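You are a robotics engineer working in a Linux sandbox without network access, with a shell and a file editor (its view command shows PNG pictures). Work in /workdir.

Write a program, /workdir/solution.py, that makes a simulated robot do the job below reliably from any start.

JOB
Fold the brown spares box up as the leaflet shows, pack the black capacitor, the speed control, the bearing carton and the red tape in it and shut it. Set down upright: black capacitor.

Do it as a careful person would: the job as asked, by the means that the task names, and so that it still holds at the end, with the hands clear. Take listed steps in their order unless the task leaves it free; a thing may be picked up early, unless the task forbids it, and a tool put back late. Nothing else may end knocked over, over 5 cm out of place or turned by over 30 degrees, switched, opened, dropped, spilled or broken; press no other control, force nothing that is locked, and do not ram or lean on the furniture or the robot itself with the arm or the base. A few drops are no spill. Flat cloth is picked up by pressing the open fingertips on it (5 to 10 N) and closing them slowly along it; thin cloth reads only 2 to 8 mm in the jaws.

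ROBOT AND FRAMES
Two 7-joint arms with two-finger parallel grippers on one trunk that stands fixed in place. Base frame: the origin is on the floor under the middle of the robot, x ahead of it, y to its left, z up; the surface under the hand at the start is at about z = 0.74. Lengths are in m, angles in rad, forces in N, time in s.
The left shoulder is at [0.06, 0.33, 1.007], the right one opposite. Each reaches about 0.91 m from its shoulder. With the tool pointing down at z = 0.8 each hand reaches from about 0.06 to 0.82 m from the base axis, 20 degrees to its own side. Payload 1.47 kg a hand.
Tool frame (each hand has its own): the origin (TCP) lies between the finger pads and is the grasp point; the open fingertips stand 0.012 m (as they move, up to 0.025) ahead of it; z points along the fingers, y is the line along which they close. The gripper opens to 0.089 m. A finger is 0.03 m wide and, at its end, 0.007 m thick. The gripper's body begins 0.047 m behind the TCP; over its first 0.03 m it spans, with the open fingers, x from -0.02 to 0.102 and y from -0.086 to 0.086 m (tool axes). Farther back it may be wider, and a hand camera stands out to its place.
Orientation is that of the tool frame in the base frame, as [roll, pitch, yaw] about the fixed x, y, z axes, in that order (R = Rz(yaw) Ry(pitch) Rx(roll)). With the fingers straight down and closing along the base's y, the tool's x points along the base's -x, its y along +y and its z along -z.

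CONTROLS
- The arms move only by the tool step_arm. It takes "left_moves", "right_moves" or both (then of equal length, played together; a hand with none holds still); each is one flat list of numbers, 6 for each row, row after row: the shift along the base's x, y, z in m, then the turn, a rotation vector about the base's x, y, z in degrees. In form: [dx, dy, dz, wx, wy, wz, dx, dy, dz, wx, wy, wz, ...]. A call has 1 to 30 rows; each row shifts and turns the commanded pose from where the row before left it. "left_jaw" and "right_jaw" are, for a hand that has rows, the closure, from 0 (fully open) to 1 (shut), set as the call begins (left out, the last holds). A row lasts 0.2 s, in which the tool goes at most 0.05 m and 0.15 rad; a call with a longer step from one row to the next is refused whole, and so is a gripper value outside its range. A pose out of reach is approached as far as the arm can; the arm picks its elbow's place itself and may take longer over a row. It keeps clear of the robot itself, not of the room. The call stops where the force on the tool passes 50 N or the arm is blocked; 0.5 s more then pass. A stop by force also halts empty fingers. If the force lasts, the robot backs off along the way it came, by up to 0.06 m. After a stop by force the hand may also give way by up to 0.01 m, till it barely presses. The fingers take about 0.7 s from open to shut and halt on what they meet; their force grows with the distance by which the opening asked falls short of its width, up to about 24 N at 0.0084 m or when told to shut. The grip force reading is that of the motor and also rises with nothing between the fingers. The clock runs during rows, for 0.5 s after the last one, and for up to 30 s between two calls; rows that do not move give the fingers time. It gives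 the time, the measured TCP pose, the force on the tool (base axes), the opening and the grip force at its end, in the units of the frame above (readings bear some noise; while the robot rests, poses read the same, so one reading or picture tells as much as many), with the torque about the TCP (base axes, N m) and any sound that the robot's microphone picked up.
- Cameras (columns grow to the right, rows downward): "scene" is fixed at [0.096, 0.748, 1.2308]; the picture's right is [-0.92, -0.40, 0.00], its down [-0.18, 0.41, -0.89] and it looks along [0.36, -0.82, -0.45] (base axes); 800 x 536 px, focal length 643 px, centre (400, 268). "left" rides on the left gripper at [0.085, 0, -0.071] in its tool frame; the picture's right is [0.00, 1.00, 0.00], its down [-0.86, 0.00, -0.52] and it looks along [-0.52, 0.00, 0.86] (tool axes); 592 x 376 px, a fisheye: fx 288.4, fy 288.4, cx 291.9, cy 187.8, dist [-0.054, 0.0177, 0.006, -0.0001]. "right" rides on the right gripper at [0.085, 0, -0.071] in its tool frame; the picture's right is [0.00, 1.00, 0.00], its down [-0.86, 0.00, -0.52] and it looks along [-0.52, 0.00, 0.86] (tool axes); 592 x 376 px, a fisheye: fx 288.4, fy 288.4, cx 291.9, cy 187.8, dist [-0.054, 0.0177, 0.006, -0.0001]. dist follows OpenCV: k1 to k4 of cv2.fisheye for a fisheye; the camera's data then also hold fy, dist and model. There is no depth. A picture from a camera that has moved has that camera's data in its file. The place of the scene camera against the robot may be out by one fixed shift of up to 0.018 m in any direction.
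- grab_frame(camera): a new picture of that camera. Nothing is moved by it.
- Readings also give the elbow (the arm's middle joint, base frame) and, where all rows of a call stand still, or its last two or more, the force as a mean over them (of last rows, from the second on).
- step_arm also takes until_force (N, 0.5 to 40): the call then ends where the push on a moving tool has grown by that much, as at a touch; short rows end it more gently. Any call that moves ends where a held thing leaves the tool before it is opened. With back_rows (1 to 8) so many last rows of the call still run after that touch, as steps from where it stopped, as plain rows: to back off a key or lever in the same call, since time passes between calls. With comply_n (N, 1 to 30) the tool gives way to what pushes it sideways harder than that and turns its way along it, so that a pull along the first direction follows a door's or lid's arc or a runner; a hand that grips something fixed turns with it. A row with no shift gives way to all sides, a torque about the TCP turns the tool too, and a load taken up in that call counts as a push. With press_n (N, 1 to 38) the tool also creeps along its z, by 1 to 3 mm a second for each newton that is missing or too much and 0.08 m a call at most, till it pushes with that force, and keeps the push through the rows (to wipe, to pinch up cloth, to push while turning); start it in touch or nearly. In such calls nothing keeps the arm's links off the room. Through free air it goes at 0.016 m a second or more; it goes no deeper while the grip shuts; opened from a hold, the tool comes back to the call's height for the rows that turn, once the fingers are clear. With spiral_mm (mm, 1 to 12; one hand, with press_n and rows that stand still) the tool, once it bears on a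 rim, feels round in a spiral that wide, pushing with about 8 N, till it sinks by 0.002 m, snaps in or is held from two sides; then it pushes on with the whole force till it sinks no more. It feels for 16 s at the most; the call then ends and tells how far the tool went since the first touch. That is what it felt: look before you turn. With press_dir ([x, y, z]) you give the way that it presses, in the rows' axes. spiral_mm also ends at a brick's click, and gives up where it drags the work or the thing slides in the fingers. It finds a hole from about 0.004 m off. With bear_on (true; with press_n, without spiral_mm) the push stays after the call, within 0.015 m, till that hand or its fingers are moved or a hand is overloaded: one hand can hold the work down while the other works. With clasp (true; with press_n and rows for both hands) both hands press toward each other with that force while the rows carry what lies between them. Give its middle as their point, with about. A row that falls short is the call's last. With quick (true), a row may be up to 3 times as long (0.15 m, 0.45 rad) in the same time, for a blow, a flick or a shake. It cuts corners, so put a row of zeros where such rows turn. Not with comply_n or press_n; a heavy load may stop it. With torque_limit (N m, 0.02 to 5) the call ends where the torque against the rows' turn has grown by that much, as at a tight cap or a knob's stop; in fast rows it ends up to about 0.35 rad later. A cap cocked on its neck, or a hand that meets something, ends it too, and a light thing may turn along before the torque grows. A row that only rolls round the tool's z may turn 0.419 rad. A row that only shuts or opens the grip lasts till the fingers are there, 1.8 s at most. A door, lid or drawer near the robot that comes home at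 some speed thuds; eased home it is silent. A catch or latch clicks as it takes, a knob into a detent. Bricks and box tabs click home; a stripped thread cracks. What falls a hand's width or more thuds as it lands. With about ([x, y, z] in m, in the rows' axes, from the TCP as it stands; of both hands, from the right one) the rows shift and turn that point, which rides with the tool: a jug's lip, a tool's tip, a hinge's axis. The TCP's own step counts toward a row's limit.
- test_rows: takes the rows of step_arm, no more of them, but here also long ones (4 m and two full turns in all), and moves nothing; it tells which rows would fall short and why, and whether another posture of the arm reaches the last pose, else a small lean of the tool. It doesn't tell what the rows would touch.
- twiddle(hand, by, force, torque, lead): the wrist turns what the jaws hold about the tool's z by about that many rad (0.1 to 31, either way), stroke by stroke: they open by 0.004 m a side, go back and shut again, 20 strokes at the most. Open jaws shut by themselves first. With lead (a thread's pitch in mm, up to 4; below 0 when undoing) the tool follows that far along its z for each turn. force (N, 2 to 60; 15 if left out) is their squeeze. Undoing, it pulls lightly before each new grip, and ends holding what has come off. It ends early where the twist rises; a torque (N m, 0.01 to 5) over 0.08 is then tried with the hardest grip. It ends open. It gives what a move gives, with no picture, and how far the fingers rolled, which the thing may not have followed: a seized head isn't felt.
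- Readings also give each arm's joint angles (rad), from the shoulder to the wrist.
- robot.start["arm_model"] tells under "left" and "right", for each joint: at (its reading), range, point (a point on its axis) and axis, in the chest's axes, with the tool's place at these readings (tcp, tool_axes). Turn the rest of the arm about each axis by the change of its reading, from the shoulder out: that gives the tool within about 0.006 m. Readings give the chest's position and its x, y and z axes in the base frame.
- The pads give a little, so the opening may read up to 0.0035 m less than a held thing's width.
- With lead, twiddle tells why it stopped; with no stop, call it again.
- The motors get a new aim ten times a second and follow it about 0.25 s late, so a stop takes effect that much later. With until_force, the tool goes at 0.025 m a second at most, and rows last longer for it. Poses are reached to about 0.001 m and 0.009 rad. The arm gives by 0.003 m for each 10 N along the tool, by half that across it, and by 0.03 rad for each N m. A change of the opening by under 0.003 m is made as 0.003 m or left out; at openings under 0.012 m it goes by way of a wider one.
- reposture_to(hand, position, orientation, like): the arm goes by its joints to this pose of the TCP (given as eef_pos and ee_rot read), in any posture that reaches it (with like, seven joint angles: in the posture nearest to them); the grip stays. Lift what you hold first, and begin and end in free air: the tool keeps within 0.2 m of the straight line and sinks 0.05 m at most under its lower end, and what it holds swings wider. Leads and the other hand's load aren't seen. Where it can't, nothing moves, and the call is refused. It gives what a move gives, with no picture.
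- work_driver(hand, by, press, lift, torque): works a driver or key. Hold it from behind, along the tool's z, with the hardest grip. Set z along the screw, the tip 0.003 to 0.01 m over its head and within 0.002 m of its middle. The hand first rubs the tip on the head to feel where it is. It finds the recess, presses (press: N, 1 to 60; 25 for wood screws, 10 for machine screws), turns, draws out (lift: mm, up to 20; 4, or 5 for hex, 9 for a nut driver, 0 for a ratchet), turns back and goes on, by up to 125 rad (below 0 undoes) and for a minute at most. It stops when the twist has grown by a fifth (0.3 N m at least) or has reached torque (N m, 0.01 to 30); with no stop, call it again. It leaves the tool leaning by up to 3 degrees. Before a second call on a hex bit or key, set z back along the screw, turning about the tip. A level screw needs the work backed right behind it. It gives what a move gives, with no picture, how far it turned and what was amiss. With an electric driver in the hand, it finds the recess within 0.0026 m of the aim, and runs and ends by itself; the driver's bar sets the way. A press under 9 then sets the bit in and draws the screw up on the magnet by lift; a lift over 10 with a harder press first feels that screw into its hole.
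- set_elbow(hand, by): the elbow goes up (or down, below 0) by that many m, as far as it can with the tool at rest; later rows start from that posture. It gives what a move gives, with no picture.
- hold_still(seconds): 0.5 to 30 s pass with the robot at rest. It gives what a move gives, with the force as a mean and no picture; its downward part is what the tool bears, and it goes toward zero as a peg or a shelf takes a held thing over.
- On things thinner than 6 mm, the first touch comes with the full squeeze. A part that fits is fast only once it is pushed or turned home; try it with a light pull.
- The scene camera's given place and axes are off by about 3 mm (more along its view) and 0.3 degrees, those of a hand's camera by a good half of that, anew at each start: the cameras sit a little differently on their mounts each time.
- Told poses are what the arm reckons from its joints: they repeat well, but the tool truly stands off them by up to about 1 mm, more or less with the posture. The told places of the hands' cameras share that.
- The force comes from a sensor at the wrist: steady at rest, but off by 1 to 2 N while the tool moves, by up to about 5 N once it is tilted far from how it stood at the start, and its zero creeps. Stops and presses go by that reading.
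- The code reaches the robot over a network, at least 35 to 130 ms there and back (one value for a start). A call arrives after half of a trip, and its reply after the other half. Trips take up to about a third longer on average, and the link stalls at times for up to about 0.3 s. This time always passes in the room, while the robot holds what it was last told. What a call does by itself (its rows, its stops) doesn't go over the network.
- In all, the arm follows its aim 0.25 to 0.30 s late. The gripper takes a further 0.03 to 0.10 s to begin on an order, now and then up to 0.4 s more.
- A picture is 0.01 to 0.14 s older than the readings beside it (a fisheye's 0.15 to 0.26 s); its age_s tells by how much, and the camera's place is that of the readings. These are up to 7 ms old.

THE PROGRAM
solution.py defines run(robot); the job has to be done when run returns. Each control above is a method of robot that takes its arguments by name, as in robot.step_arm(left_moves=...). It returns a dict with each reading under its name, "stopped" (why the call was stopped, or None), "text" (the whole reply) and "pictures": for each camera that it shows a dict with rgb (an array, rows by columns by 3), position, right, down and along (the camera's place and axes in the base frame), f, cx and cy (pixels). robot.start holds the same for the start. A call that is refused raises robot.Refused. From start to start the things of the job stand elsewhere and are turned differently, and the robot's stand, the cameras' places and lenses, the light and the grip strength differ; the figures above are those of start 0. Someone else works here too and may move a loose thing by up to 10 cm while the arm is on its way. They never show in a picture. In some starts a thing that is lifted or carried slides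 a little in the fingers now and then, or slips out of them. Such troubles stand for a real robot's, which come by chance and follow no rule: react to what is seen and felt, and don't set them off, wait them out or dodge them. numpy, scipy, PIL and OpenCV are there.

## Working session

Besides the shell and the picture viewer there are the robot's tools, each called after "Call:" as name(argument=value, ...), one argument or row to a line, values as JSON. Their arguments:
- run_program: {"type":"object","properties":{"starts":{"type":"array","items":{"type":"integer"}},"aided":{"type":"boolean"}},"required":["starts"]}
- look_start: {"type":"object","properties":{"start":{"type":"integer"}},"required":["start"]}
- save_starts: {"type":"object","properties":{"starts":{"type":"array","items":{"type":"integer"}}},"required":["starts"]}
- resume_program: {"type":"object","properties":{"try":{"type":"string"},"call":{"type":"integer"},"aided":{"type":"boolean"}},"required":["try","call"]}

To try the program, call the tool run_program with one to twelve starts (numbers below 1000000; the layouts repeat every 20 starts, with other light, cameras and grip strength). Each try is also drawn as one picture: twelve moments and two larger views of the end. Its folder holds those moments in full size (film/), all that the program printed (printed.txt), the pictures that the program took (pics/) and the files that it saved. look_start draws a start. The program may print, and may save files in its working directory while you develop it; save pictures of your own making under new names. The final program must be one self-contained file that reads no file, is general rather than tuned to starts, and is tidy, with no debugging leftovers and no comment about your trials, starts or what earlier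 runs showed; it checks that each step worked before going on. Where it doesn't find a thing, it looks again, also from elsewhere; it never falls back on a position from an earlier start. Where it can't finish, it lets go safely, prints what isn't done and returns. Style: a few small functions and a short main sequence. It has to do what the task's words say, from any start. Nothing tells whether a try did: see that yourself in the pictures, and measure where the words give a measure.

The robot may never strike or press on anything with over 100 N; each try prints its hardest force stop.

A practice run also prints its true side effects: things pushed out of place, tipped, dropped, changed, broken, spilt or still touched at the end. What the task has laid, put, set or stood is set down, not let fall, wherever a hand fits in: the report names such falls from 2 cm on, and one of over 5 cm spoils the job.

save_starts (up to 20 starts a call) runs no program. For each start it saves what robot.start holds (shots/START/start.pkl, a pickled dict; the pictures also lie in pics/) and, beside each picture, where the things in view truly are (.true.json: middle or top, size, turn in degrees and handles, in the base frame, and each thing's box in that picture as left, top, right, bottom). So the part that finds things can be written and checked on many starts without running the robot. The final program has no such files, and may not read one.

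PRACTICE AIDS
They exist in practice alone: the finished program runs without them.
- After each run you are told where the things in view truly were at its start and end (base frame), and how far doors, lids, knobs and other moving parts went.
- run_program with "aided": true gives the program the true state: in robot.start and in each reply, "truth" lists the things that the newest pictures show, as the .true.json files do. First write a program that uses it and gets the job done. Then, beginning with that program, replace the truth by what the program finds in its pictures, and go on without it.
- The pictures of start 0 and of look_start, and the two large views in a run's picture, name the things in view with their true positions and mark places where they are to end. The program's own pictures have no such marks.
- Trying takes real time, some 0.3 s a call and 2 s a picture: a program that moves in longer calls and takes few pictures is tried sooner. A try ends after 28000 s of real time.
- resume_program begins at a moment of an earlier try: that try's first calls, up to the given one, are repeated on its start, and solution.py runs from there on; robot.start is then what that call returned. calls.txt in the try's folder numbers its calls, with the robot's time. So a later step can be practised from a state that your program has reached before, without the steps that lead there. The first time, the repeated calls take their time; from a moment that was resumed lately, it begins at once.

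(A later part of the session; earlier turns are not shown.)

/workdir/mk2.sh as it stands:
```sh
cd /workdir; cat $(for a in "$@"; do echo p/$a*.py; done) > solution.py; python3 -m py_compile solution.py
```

```bash
cd /workdir && wc -l p/*.py && cat mk.sh rs.py tr.sh
```

```text
  277 p/a_motion.py
  140 p/b_model.py
  245 p/b_sight.py
  155 p/b_track.py
  338 p/c_fold.py
   76 p/d_pack.py
   24 p/dev_drop.py
    9 p/dev_r.py
   18 p/dev_t1.py
   20 p/dev_t2.py
   92 p/dev_truth.py
   83 p/e_main.py
 1477 total
sh mk2.sh a_ b_model b_sight b_track c_ d_ e_ "$@"
"""rs.py RUN TIME TEST : build solution.py that resumes at the last box look before TIME and runs p/TEST.py's test(arms, box)"""
import sys,glob,pickle,os,numpy as np
run=glob.glob('runs/%s*'%sys.argv[1])[0]; T=float(sys.argv[2])
L=[pickle.load(open(f,'rb')) for f in sorted(glob.glob(run+'/look*.pkl'))]
k=max(i for i,d in enumerate(L) if d['t']<=T and len(d['pics'])==3); st=L[k+1]['state']
call=max(int(l.split()[0]) for l in open(run+'/calls.txt') if l[0].isdigit() and float(l.split()[1])<=L[k]['t']+.06)
open('p/dev_r.py','w').write('''
def run(robot):
    import traceback
    arms = Arms(robot); arms.mounts[:] = %r; arms.clicks = %d
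    box = Box(arms, np.array(%r), %r); box.angles.update(%r); box.board = Thing("board", %r, (170, 200, 12))
    try:
        look_at_box(arms, box, {})
        test(arms, box)
    except Exception as e: print("FAIL", repr(e)[:200], *["%%s:%%d" %% (f.name, f.lineno) for f in traceback.extract_tb(e.__traceback__)][2:])
'''%(L[k]['mounts'].tolist(),2*(st['angles']['inner']>60),list(map(float,st['place'])),float(st['edge']),{a:float(b) for a,b in st['angles'].items()},list(map(float,st['board']))))
os.system('sh mk.sh dev_truth dev_r '+sys.argv[3]); print(run,L[k]['tag'],L[k]['t'],'call',call)
# tr.sh RUN regex [from,to]
grep -E "$2" /workdir/runs/$1*/trace.txt | sed 's/ e-*[0-9]* J\[[^]]*\]//g; s/  */ /g; s/\[ /[/g; s/ \]/]/g; s/; the commanded pose.*//; s/the force on the tool changed by as much as was asked/touch/' | cut -c1-${W:-190} | sed -n "${3:-1,\$}p"
```

```bash
cd /workdir && cat p/a_motion.py p/b_model.py
```

```text
"""Fold the spares box, pack it and shut it.

Lengths are in mm and angles in degrees. A pose is a pair: the point where the shut fingertips
meet and the tool's axes, both in the base frame.
"""
import re
from contextlib import suppress
from functools import cached_property

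import cv2
import numpy as np
from scipy.ndimage import binary_closing, binary_opening
from scipy.spatial import KDTree
from scipy.spatial.transform import Rotation

X, Y, Z = np.eye(3)
V, U = np.eye(2)
TABLE = 740.0
TIP = 24.7
OPEN = 88.8
SHOULDERS = {"left": (60, 330), "right": (60, -330)}
WRIST_ROOM = 215


class Trouble(Exception):
    """A step has not gone as it should."""


# ---------------------------------------------------------------- geometry

def unit(vector):
    return np.asarray(vector, float) / np.linalg.norm(vector, axis=-1, keepdims=True)


def polar(angle):
    return np.array([np.cos(np.radians(angle)), np.sin(np.radians(angle))])


def heading(vector):
    return np.degrees(np.arctan2(vector[1], vector[0]))


def wrap(angle, period=360):
    return (angle + period / 2) % period - period / 2


def rot(axis, angle):
    return Rotation.from_rotvec(unit(axis) * angle, degrees=True).as_matrix()


def lifted(pose, height):
    return pose[0] + height * Z, pose[1]


class Frame:
    """Level axes on the table: u along the given heading, v across it, z up."""

    def __init__(self, x, y, yaw, mirrored=False):
        self.origin, self.yaw = np.array([x, y, TABLE]), yaw
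        u = np.r_[polar(yaw), 0]
        self.axes = np.c_[np.cross(u, Z) * (-1 if mirrored else 1), u, Z]

    def at(self, point):
        return self.origin + np.asarray(point, float) @ self.axes.T

    def of(self, point):
        return (point - self.origin) @ self.axes

    def tool(self, point, camera, lean=(0, 0), gap=0, face=(0, 0)):
        """The fingertips at a point, the hand's camera to one side, the wrist leaning toward v and u.

        With face, the point is meant for the spot that lies so far from the fingertips' middle.
        """
        z = -self.axes @ unit([*np.tan(np.radians(lean)), 1])
        x = self.axes[:, :2] @ camera
        x = unit(x - Z * (x @ z) / z[2])
        y = np.cross(z, x)
        aside = np.linalg.norm(face) * np.sign(y @ self.axes[:, :2] @ face)
        drawn_back = np.interp(gap, [0, 22, 45, 67, 78, 89], [0, -0.7, 0.9, 5, 8.1, 12])
        return self.at(point) - y * aside + z * drawn_back, np.c_[x, y, z]

    def swung(self, pose, pivot, outward, angle):
        """A pose that rides on a panel, which folds up about a crease through the pivot."""
        turn, pivot = rot(np.cross(self.axes[:, :2] @ outward, Z), angle), self.at(pivot)
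        return pivot + turn @ (pose[0] - pivot), turn @ pose[1]


# ---------------------------------------------------------------- moving

class Hand:
    def __init__(self, arms, name):
        self.arms, self.name, self.shoulder = arms, name, np.array(SHOULDERS[name])
        self.aim, self.loaded = self.pose, False

    def reading(self, what):
        return np.array(self.arms.reply[f"{self.name}_{what}"])

    @property
    def pose(self):
        axes = Rotation.from_euler("xyz", self.reading("ee_rot")).as_matrix()
        return self.reading("eef_pos") * 1e3 + axes[:, 2] * TIP, axes

    @property
    def force(self):
        return self.reading("contact_force")

    @property
    def opening(self):
        return self.reading("opening") * 1e3

    def unfold(self, pose):
        """A pose as six numbers between which the wrist can turn without meeting its end stops."""
        point, axes = pose
        lean = np.cross(-Z, axes[:, 2])
        lean *= np.arccos(np.clip(-axes[2, 2], -1, 1)) / (np.linalg.norm(lean) + 1e-12)
        outward = heading(point[:2] - self.shoulder)
        roll = outward + wrap(heading(Rotation.from_rotvec(-lean).apply(axes[:, 0])) - outward)
        return np.r_[point, lean[:2], np.radians(roll)]

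    def go(self, *poses, gap=None, **options):
        """Move on from the last commanded pose, so that a push is kept up."""
        if gap is not None:
            options[self.name + "_jaw"], self.loaded = float(np.clip(1 - gap / OPEN, 0, 1)), False
        return self.arms.go({self: poses}, **options)

    def fly(self, *poses, gap=None):
        """Move quickly through free air."""
        self.go(*poses, gap=gap, step=45)
        self.aim = self.pose

    def reach(self, pose, gap=0, over=85):
        """Come down on a pose from a safe height over the table."""
        self.fly(lifted(pose, max(TABLE + over - pose[0][2], 10)), gap=gap)
        self.go(pose, step=20)
        self.aim = self.pose

    def feel(self, *poses, newtons=4):
        """Move gently and tell whether something was touched on the way."""
        return not self.go(*poses, step=4, until_force=newtons)

    def jaws(self, gap):
        self.go(self.aim, gap=gap)

    def pinch(self, thinnest, thickest, what):
        self.jaws(0)
        if not thinnest <= self.opening <= thickest:
            raise Trouble(f"no hold on the {what}")
        self.loaded = True

    def shut_empty(self, low):
        """Shut the fingers. If something is caught between them, take it back down to the low pose and free it."""
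        high = self.aim
        if self.opening > 1:
            self.jaws(0)
        if self.opening > 1:
            self.feel(low, newtons=5)
            self.jaws(self.opening + 25)
            self.go(high, squeezing=True)
            self.jaws(0)
        if self.opening > 1:
            raise Trouble(f"something is caught in the {self.name} hand")

    def straighten(self, pose):
        """Take the arm's plain posture, elbow up, if it has drifted from that."""
        point, axes = pose
        swing = -np.sign(self.shoulder[1]) * np.radians(heading(point[:2] - self.shoulder))
        plain = np.array([swing, 0.2, 0, 2, 0, 1, swing])
        if np.abs(self.reading("joint angles") - plain)[[0, 2, 4, 6]].max() > 0.3:
            with suppress(self.arms.robot.Refused):
                self.arms.reply = self.arms.robot.reposture_to(
                    hand=self.name, position=((point - TIP * axes[:, 2]) / 1e3).tolist(),
                    orientation=Rotation.from_matrix(axes).as_euler("xyz").tolist(), like=plain.tolist())
        self.aim = self.pose

    def view(self, x, y, roll=0):
        """The pose, to this hand's side of (x, y), from which its camera looks down on that place."""
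        y = min(y - 190, 40) if self.name == "right" else y + 150
        return Frame(np.clip(x, 470, 560), y, roll - 90).tool([0, 0, 240], -V, (8, 0))

    def hold_down(self, pose, newtons):
        """Press the fingertips straight down on the card, making up for the arm's give."""
        self.reach(lifted(pose, 8))
        point, axes = pose
        zero = self.force
        give = 0.25 * unit(np.r_[self.shoulder - point[:2], 0]) - 0.55 * Z
        self.go(pose, (point + newtons * give, axes), step=4)
        for _ in range(3):
            push = self.force - zero
            if abs(push[2] - newtons) < 0.2 * newtons and np.hypot(*push[:2]) < 0.15 * newtons:
                break
            self.go((self.aim[0] + (newtons - push[2]) * give + 0.5 * np.r_[push[:2], 0], axes), step=4)


class Arms:
    def __init__(self, robot):
        self.robot, self.reply = robot, robot.hold_still(seconds=0.5)
        self.left, self.right = Hand(self, "left"), Hand(self, "right")
        self.working, self.mounts, self.clicks = self.right, np.zeros((3, 6)), 0

    def wait(self, seconds):
        self.reply = self.robot.hold_still(seconds=seconds)

    @staticmethod
    def between(start, goal, step, turn=0.14):
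        """Poses for each hand, a row apart, that lead from start to goal."""
        ends = {hand: (hand.unfold(start[hand]), hand.unfold(goal[hand])) for hand in goal}
        count = 1
        for a, b in ends.values():
            way, angle = np.linalg.norm((b - a)[:3]), np.linalg.norm((b - a)[3:5]) + abs(b[5] - a[5])
            count = max(count, int(np.ceil(max(way / step, (way + TIP * angle) / 48, angle / turn))))
        for share in np.arange(1, count + 1) / count:
            mixed = {hand: a + share * (b - a) for hand, (a, b) in ends.items()}
            yield {hand: (m[:3], Rotation.from_rotvec([*m[3:5], 0]).as_matrix() @ rot(Z, np.degrees(m[5])) @ rot(X, 180))
                   for hand, m in mixed.items()}

    def play(self, rows, options):
        moves = {}
        for hand in rows[0]:
            poses = [hand.aim] + [row[hand] for row in rows]
            moves[hand.name + "_moves"] = np.ravel([
                np.r_[(p1 - p0 - TIP * (r1 - r0)[:, 2]) / 1e3, Rotation.from_matrix(r1 @ r0.T).as_rotvec(degrees=True)]
                for (p0, r0), (p1, r1) in zip(poses, poses[1:])]).tolist()
        self.reply = self.robot.step_arm(**moves, **options)
        self.clicks += self.reply["text"].count("click")
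        for hand in rows[0]:
            hand.aim = hand.pose if "out of reach" in self.reply["text"] else rows[-1][hand]
        if self.reply["stopped"]:
            self.left.aim, self.right.aim = self.left.pose, self.right.pose

    def go(self, ways, step=10, turn=0.14, squeezing=False, **options):
        """Lead each hand through its poses. False means that a touch ended the move, as asked."""
        self.working = next(iter(ways))
        holding = {hand: hand.aim for hand in (self.left, self.right) if hand not in ways}
        rows = [{hand: hand.aim for hand in ways}]
        for goal in zip(*ways.values()):
            rows += self.between(rows[-1], dict(zip(ways, goal)), step, turn)
        rows = rows[1:]
        while rows:
            self.play(rows[:30], options)
            stopped = self.reply["stopped"]
            yielded = re.search(r"row (\d+) .*held thing left", self.reply["text"])
            short = re.search(r"out of reach.*?row (\d+)", self.reply["text"])
            if yielded and squeezing:
                rows = [row | holding for row in rows[int(yielded[1]) - 1:]]
            elif stopped and "until_force" in options and not yielded:
                return False
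            elif stopped:
                raise Trouble(stopped)
            elif short and any(np.linalg.norm(hand.pose[0] - pose[0]) > 12 for hand, pose in rows[int(short[1]) - 1].items()):
                raise Trouble("a pose is out of reach")
            else:
                rows = rows[int(short[1]) if short else 30:]
            if rows and (yielded or short):
                rows[:1] = self.between({hand: hand.aim for hand in rows[0]}, rows[0], 45)
        return True

    def let_go(self):
        """Set down what is held, free the fingers and draw them back, the hand that worked last first."""
        for hand in sorted((self.left, self.right), key=lambda hand: hand is not self.working):
            hand.aim = hand.pose
            with suppress(Trouble):
                if hand.loaded and hand.opening > 12:
                    hand.feel(lifted(hand.aim, TABLE - hand.aim[0][2]), newtons=3)
            with suppress(Trouble):
                if hand.aim[0][2] < TABLE + 225:
                    hand.jaws(hand.opening + 25 * (hand.opening > 1))
                    hand.go((hand.aim[0] - 60 * hand.aim[1][:, 2], hand.aim[1]), squeezing=True)

    def withdraw(self, hands, x, y, roll=0):
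        """Lift the hands clear, shut them and take them to where their cameras look down on (x, y)."""
        low = {hand: hand.aim for hand in hands}
        self.go({hand: [lifted(hand.aim, max(TABLE + 130 - hand.aim[0][2], 0))] for hand in hands}, step=45, squeezing=True)
        for hand in hands:
            hand.shut_empty(low[hand])
        self.go({hand: [hand.view(x, y, roll)] for hand in hands}, step=45)
        for hand in hands * (roll == 0):
            hand.straighten(hand.aim)


# ---------------------------------------------------------------- the box and the spares

CARD = 2.6
BALANCE, DRAG = 60, 180  # the flat blank's centre of friction and how far its friction spreads
BACK_CREASE = (0, 81.6, CARD / 2)
SIDES = {"near": 1, "far": -1}
ENDS = {"front": -1, "back": 1}

# Each thing's colour, and its length, width and height as it stands and as it may come to lie.
LOOKS = {
    "board": ("blue", [(170, 200, 12)]),
    "red tape": ("red", [(54, 54, 19)]),
    "bearing carton": ("orange", [(40, 40, 25), (40, 25, 40)]),
    "speed control": ("white", [(45, 45, 24), (45, 34, 45)]),
    "black capacitor": ("black", [(47, 20, 30), (47, 30, 20), (30, 20, 47)]),
}
# Each spare's place (v, u) in the box.
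SPARES = {"speed control": (-42, 34), "red tape": (42, 32), "bearing carton": (-42, -26), "black capacitor": (42, -29)}


class Thing:
    """A thing as it was seen: its frame, how high it stands, its size and whether print shows on top."""

    def __init__(self, name, values, size, lettered=False):
        self.name, self.frame, self.foot, self.size, self.lettered = name, Frame(*values[:3]), values[3], size, lettered
        self.corners = self.frame.at([(v * size[1] / 2, u * size[0] / 2, 0) for v in (-1, 1) for u in (-1, 1)])

    @property
    def standing(self):
        return self.size == LOOKS[self.name][1][0]

    def width(self, yaw):
        """How wide it is across this heading."""
        return self.size[int(abs(wrap(yaw - self.frame.yaw, 180)) < 45)]

    def distance(self, points):
        """How far points keep from it, seen from above."""
        return np.linalg.norm(np.maximum(np.abs(self.frame.of(points)[..., 1::-1]) - np.divide(self.size[:2], 2), 0), axis=-1)


def cut_blank():
    """Each panel's parent, a point on its crease, its direction from there and its outline.

    All are given as (v, u) on the flat blank, with v toward the robot and u toward the lid.
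    """
    def strip(parent, u0, half0, u1, half1):
        return parent, (0, u0), np.sign(u1) * U, [(-half0, u0), (-half1, u1), (half1, u1), (half0, u0)]

    panels = {
        "floor": strip(None, -81.3, 96.5, 81.6, 96.5),
        "front": strip("floor", -81.3, 97, -129.6, 97),
        "top": strip("front", -129.6, 95, -136.1, 95),
        "inner": strip("top", -136.1, 93, -182, 90.5),
        "back": strip("floor", 81.6, 97, 129.6, 97),
        "lid": strip("back", 129.6, 91.8, 282.6, 91.8),
        "flap": strip("lid", 282.6, 86, 323, 75),
    }
    ear = [(99, 78.2), (99, 136), (131.5, 136), (141.5, 116), (141.5, 78.2)]
    wing = [(91.8, 137.6), (100, 138.6), (107, 143.6), (116, 153.6), (125, 166.6), (131.5, 180.6), (131.5, 260.6), (91.8, 276.6)]
    for side, s in SIDES.items():
        panels[side] = "floor", (96.5 * s, 0), s * V, np.multiply([(96.5, -78.2), (143.5, -78.2), (143.5, 78.2), (96.5, 78.2)], (s, 1))
        panels[side + " wing"] = "lid", (91.8 * s, 0), s * V, np.multiply(wing, (s, 1))
        for end, e in ENDS.items():
            panels[f"{side} {end} ear"] = side, (0, 78.2 * e), e * U, np.multiply(ear, (s, e))
    return panels


PANELS = cut_blank()


def on_lid(back, lid, along, inward):
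    """(u, z) of a point so far along the lid from its crease and so far off its plane."""
    return np.array(BACK_CREASE[1:]) + 48 * polar(back) + along * polar(back + lid) + inward * polar(back + lid + 90)


class Box:
    """What is known of the box: where it lies, how far each crease is folded, what is around it."""

    def __init__(self, arms, place, edge):
        self.place, self.edge, self.board = place, edge, None
        self.angles = dict.fromkeys(PANELS, 0.0)
        self.set_down, self.pictures = set(), []
        self.lid_side = 1 if polar(place[2])[1] < 0 else -1
        self.front_hand, self.lid_hand = (arms.left, arms.right)[::self.lid_side]

    @property
    def frame(self):
        return Frame(*self.place, mirrored=self.lid_side < 0)

    @property
    def rightward(self):
        """The box's frame with u to the robot's right, on whichever side the lid is."""
        return Frame(*self.place + (0, 0, 90 - 90 * self.lid_side))

    @property
    def overhang(self):
        """How far the flat near side stands out over the table's edge."""
        return self.edge - self.rightward.at([143.5, 25, 0])[0]

    @property
    def wanted_overhang(self):
        return np.clip((self.edge - 170) / 3, 20, 35)

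    @property
    def work_place(self):
        x = max(self.edge + 102, 450)
        return x, max(self.board.corners[:, 1].max() + 322 + 22 * self.lid_side, 500 - 0.6 * x), -90 * self.lid_side

    @property
    def middle_place(self):
        return max(self.edge + 108, 460), max(self.board.corners[:, 1].max() + 195, 155), 14 - 90 * self.lid_side

    def is_at(self, place):
        return np.abs(self.place - place).max() < 15

    @property
    def walls(self):
        """What stands up from the open box: the tray's walls, the back ears, the wings and the flap."""
        strips = [(0, -77, 10, 196), (0, 278, 12, 170)]
        strips += [(s * v, *rest) for s in (-1, 1) for v, *rest in ((97, 0, 160, 4), (68, 78, 4, 58), (118, 215, 110, 16))]
        return [Thing("wall", [*self.frame.at([v, u, 0])[:2], self.place[2], 0], (length, width, 48)) for v, u, length, width in strips]

    @property
    def clear(self):
        """The height at which a spare passes over the walls, and over the flap if that lies in the way."""
        return max(on_lid(self.angles["back"], self.angles["lid"], 153, 42)[1] * (self.lid_side > 0), 50) + 18

    def ground(self, points):
        """How high a thing at these points would stand: on the board, the tray's floor, the open lid or the table."""
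        v, u, _ = np.moveaxis(self.frame.of(points), -1, 0)
        on_card = (np.abs(v) < 97) & (u > -81) & (u < 280)
        card = CARD + np.maximum(u - BACK_CREASE[1], 0) * polar(self.angles["back"])[1]
        return np.where(on_card, card, 12.0 * (self.board.distance(points) == 0) if self.board else 0.0)

    @property
    def ease(self):
        """The lean toward the robot that the front hand needs to reach the front wall."""
        return np.clip((np.linalg.norm(self.frame.at([0, -40, 0])[:2] - self.front_hand.shoulder) - 690) / 3.2, 0, 24)
```

```bash
cd /workdir && cat p/d_pack.py p/e_main.py p/dev_drop.py p/dev_r.py
```

```text
# ---------------------------------------------------------------- packing

def choose_grip(hand, thing, obstacles):
    """The heading for the hand's camera that leaves the fingers most room and is easy on the wrist."""
    way = thing.frame.origin[:2] - hand.shoulder
    easiest, slack = (np.interp(np.linalg.norm(way), [620, 720], span) for span in ([35, 0], [30, 5]))

    def merit(yaw):
        width, turn = thing.width(yaw), abs(wrap(yaw - heading(way) - easiest))
        fingers = [(s * (width / 2 + v), u, 0) for s in (-1, 1) for v in (4, 13, 22) for u in (-25, -5, 15)]
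        room = np.min([other.distance(Frame(*thing.frame.origin[:2], yaw).at(fingers)) for other in obstacles], axis=0)
        return np.minimum(room, 10).sum() / 3 - turn / slack - 99 * (turn > 92) - width / 3

    return max(thing.frame.yaw + np.arange(0, 360, 15 if thing.name == "red tape" else 90), key=merit)


def gripping(point, yaw, tilt, width):
    """The pose in which the fingers, leaning back by the tilt, hold a spare whose foot is at the point."""
    return Frame(*point[:2], yaw).tool([0, 3 - tilt / 10, point[2] - TABLE + 3 + abs(15 * polar(tilt)[1])], U, (0, -tilt), width)


def carry(arms, box, thing, yaw, tilt, goal, clear):
    """Pick a spare up, carry it with its foot so far clear of the table and set it down at the goal."""
    hand, width = arms.right, thing.width(yaw)
    grip, place = gripping(thing.frame.at(thing.foot * Z), yaw, tilt, width), gripping(*goal, width)
    hand.fly(lifted(grip, 120), lifted(grip, 65), gap=width + 22)
    if not still_there(snap(arms, "right"), thing):
        raise Trouble(f"the {thing.name} is no longer where it was")
    hand.go(lifted(grip, 42), step=15)
    hand.feel(grip, newtons=6)
    if hand.pose[0][2] > grip[0][2] + 8:
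        raise Trouble(f"no room for the fingers beside the {thing.name}")
    hand.pinch(width - 4.5, width + 3, thing.name)
    above = lifted(place, clear + TABLE - goal[0][2])
    hand.go(lifted(grip, clear - thing.foot), above, lifted(place, 22), step=28)
    hand.feel(lifted(place, -9), newtons=3)
    if hand.opening < width - 8:
        raise Trouble(f"the {thing.name} has slipped out")
    hand.jaws(width + 14)
    hand.fly(above)


def roll_over(arms, box, thing, yaw, tilt):
    """Lay a toppled spare on the middle of the board or, if it lies there, give it a quarter turn."""
    spot = box.board.frame.at(12 * Z)
    across = heading(spot[:2] - arms.right.shoulder) - 85
    askew = wrap(thing.frame.yaw + 90 - across, 180)
    if abs(askew) < 15 and np.linalg.norm(thing.frame.origin - spot) < 40:
        carry(arms, box, thing, across + askew, 46, (spot, across, -29), 45)
    else:
        carry(arms, box, thing, yaw, tilt, (spot, across + 120 + wrap(yaw - askew - across - 120, 180), tilt), box.clear)


def pack(arms, box, name):
    """Take a spare from wherever it is to its place in the tray; a toppled capacitor is stood up first."""
    spot = box.frame.at([*SPARES[name], CARD])
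    tilt = np.clip((np.linalg.norm(spot[:2] - arms.right.shoulder) - 672) / 3.5, 8, 27)
    box.set_down.discard(name)
    arms.withdraw([arms.left], 480, box.place[1] + 130)
    others = look_for_spare(arms, box, name)
    thing = others.pop(name)
    yaw = choose_grip(arms.right, thing, [*others.values(), *box.walls])
    if name == "black capacitor" and not (thing.standing and thing.lettered):
        roll_over(arms, box, thing, yaw, tilt)
    else:
        carry(arms, box, thing, yaw, tilt, (spot, box.rightward.yaw + 180, tilt), box.clear)
        box.set_down.add(name)


def packed(box):
    """The spares that have been set down in the tray and are seen on its floor, the capacitor upright."""
    return {name for name, thing in find_spares([picture for picture in box.pictures if picture.in_hand], box).items()
            if name in box.set_down and thing.foot < 16 and (np.abs(box.frame.of(thing.frame.origin)) < (85, 65, 1)).all()
            and (thing.standing or name != "black capacitor")}


# ---------------------------------------------------------------- the job

def perform(arms, box, step, *arguments, first=None, expect={}, done=lambda: True, tries=4):
    """Do a step, look whether the creases now stand within the expected angles, and else try again."""
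    for _ in range(tries):
        if first:
            first(arms, box)
        try:
            step(arms, box, *arguments)
        except Trouble as trouble:
            print(f"{step.__name__}: {trouble}")
            arms.let_go()
        if look_at_box(arms, box, expect) and done():
            return
    raise Trouble(f"could not {step.__name__.replace('_', ' ')}")


def bring_to_edge(arms, box):
    at_edge = lambda: box.overhang > 0.5 * box.wanted_overhang + 7
    roomy = lambda: wrist_room(box.rightward) > WRIST_ROOM
    for step, done in [(push_to_edge, at_edge), (push_aside, roomy)] * 2:
        if not done():
            perform(arms, box, step, done=done, tries=8)


def prop_lid(arms, box):
    if box.angles["back"] < 6.5:
        perform(arms, box, raise_back, 45, expect={"back": (6.5, 22)})


def lower_lid(arms, box):
    if box.angles["back"] + box.angles["lid"] < 130:
        wings = {side + " wing": (45, 130) for side in SIDES}
        perform(arms, box, tuck_wings, expect={"back": (72, 96), "lid": (48, 84)} | wings)


def fold_box(arms, box):
    perform(arms, box, crease_far_side, first=bring_to_edge, expect={"far": (9, 30)})
    perform(arms, box, fold_near_side, first=bring_to_edge, expect={"near": (68, 100)})
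    perform(arms, box, move_to_work_place, done=lambda: box.is_at(box.work_place))
    perform(arms, box, fold_far_side, expect={"far": (68, 100)})
    for end in ENDS:
        for side in SIDES:
            perform(arms, box, fold_ear, SIDES[side], ENDS[end], expect={f"{side} {end} ear": (78, 112)})
    perform(arms, box, crease_front, expect={"front": (25, 55)}, tries=8)
    perform(arms, box, roll_front, expect={"front": (80, 100), "top": (60, 110), "inner": (70, 120)}, done=lambda: arms.clicks > 1)
    if box.lid_side < 0:
        perform(arms, box, move_to_middle, done=lambda: box.is_at(box.middle_place))
    perform(arms, box, raise_back, 88, expect={"back": (24, 42)})
    for side in SIDES:
        perform(arms, box, fold_wing, SIDES[side], expect={side + " wing": (18, 58)})
    perform(arms, box, fold_flap, expect={"back": (-10, 20), "flap": (84, 114)})
    prop_lid(arms, box)


def pack_box(arms, box):
    for name in [*SPARES] * 2:
        if name not in packed(box):
            perform(arms, box, pack, name, expect={"back": (-5, 25)}, done=lambda: name in packed(box), tries=14)
    if len(packed(box)) < len(SPARES):
        raise Trouble("not all the spares are in the box")


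def shut_box(arms, box):
    perform(arms, box, crease_lid, first=prop_lid, expect={"back": (32, 65), "lid": (10, 42)})
    if box.lid_side > 0:
        perform(arms, box, move_to_middle, done=lambda: box.is_at(box.middle_place))
    perform(arms, box, press_lid_shut, first=lower_lid, expect={"back": (82, 98), "lid": (84, 98)},
            done=lambda: box.angles["back"] + box.angles["lid"] > 177)


def run(robot):
    arms, stages = Arms(robot), {"folded": fold_box, "packed": pack_box, "shut": shut_box}
    try:
        box = survey(arms)
        for name in list(stages):
            stages[name](arms, box)
            del stages[name]
    except (Trouble, robot.Refused) as trouble:
        print(f"Stopped: {trouble}. The box is not {' or '.join(stages)}.")
        arms.let_go()

FAULTS = [(0.15, (50, 0))]
_go = Hand.go
def go(self, *poses, **options):
    if options.get("step") == 28 and FAULTS:
        fault = FAULTS.pop(0)
        if fault:
            share, (rx, ry) = fault
            axes = poses[0][1] @ rot(X, rx) @ rot(Y, ry)
            at = lambda s: (poses[0][0] + s * (poses[1][0] - poses[0][0]), axes)
            _go(self, poses[0], at(share), step=28)
            _go(self, at(share + 0.1 * (rx == ry == 0)), gap=80, step=10)
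            _go(self, self.aim, gap=0)
            raise Trouble("dropped on purpose")
    return _go(self, *poses, **options)
Hand.go = go
_carry = carry
def carry(arms, box, thing, yaw, tilt, goal, clear):
    t = TRUE[thing.name]
    print("%d" % arms.reply["clock"], thing.name[-4:], thing.size, int(thing.lettered), "%.0f,%.0f y%.0f f%.0f" % (*thing.frame.origin[:2], thing.frame.yaw, thing.foot), "true", t["centre"], t["yaw"], t.get("tilt"), "grip %.0f %.0f" % (yaw, tilt))
    _carry(arms, box, thing, yaw, tilt, goal, clear)
def test(arms, box):
    name = "black capacitor"
    perform(arms, box, pack, name, expect={"back": (-5, 25)}, done=lambda: name in packed(box), tries=9)

def run(robot):
    import traceback
    arms = Arms(robot); arms.mounts[:] = [[-0.001558968579161509, 0.8843400891178067, 2.498698271600821, -0.08438134133094986, -0.09662066229348049, 0.24765418815819581], [0.1948859229638933, 0.17937995016261946, 3.2007063681943784, -0.00558331014099576, -0.023563918517198135, 0.049084344092550594], [-3.545892520129435, 5.774562479078417, 4.809887110553447, -0.08429079416633492, 0.18847872764358614, 0.12381700274073691]]; arms.clicks = 2
    box = Box(arms, np.array([435.55295952424115, 229.26936163353605, -90.21742911786981]), 336.0); box.angles.update({'floor': 0.0, 'front': 90.51609147146338, 'top': 89.17005433673164, 'inner': 86.53951299147573, 'back': 8.386561308366826, 'lid': 0.0, 'flap': 99.06260029545743, 'near': 83.16271424258257, 'near wing': 37.09812220789355, 'near front ear': 97.42277329613415, 'near back ear': 92.87539890423977, 'far': 86.26912470140952, 'far wing': 39.98815051325619, 'far front ear': 93.97220699906029, 'far back ear': 94.32587892704531}); box.board = Thing("board", [604.3286487777489, -257.130149838103, 54.360476991375705, 0.0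], (170, 200, 12))
    try:
        look_at_box(arms, box, {})
        test(arms, box)
    except Exception as e: print("FAIL", repr(e)[:200], *["%s:%d" % (f.name, f.lineno) for f in traceback.extract_tb(e.__traceback__)][2:])
```

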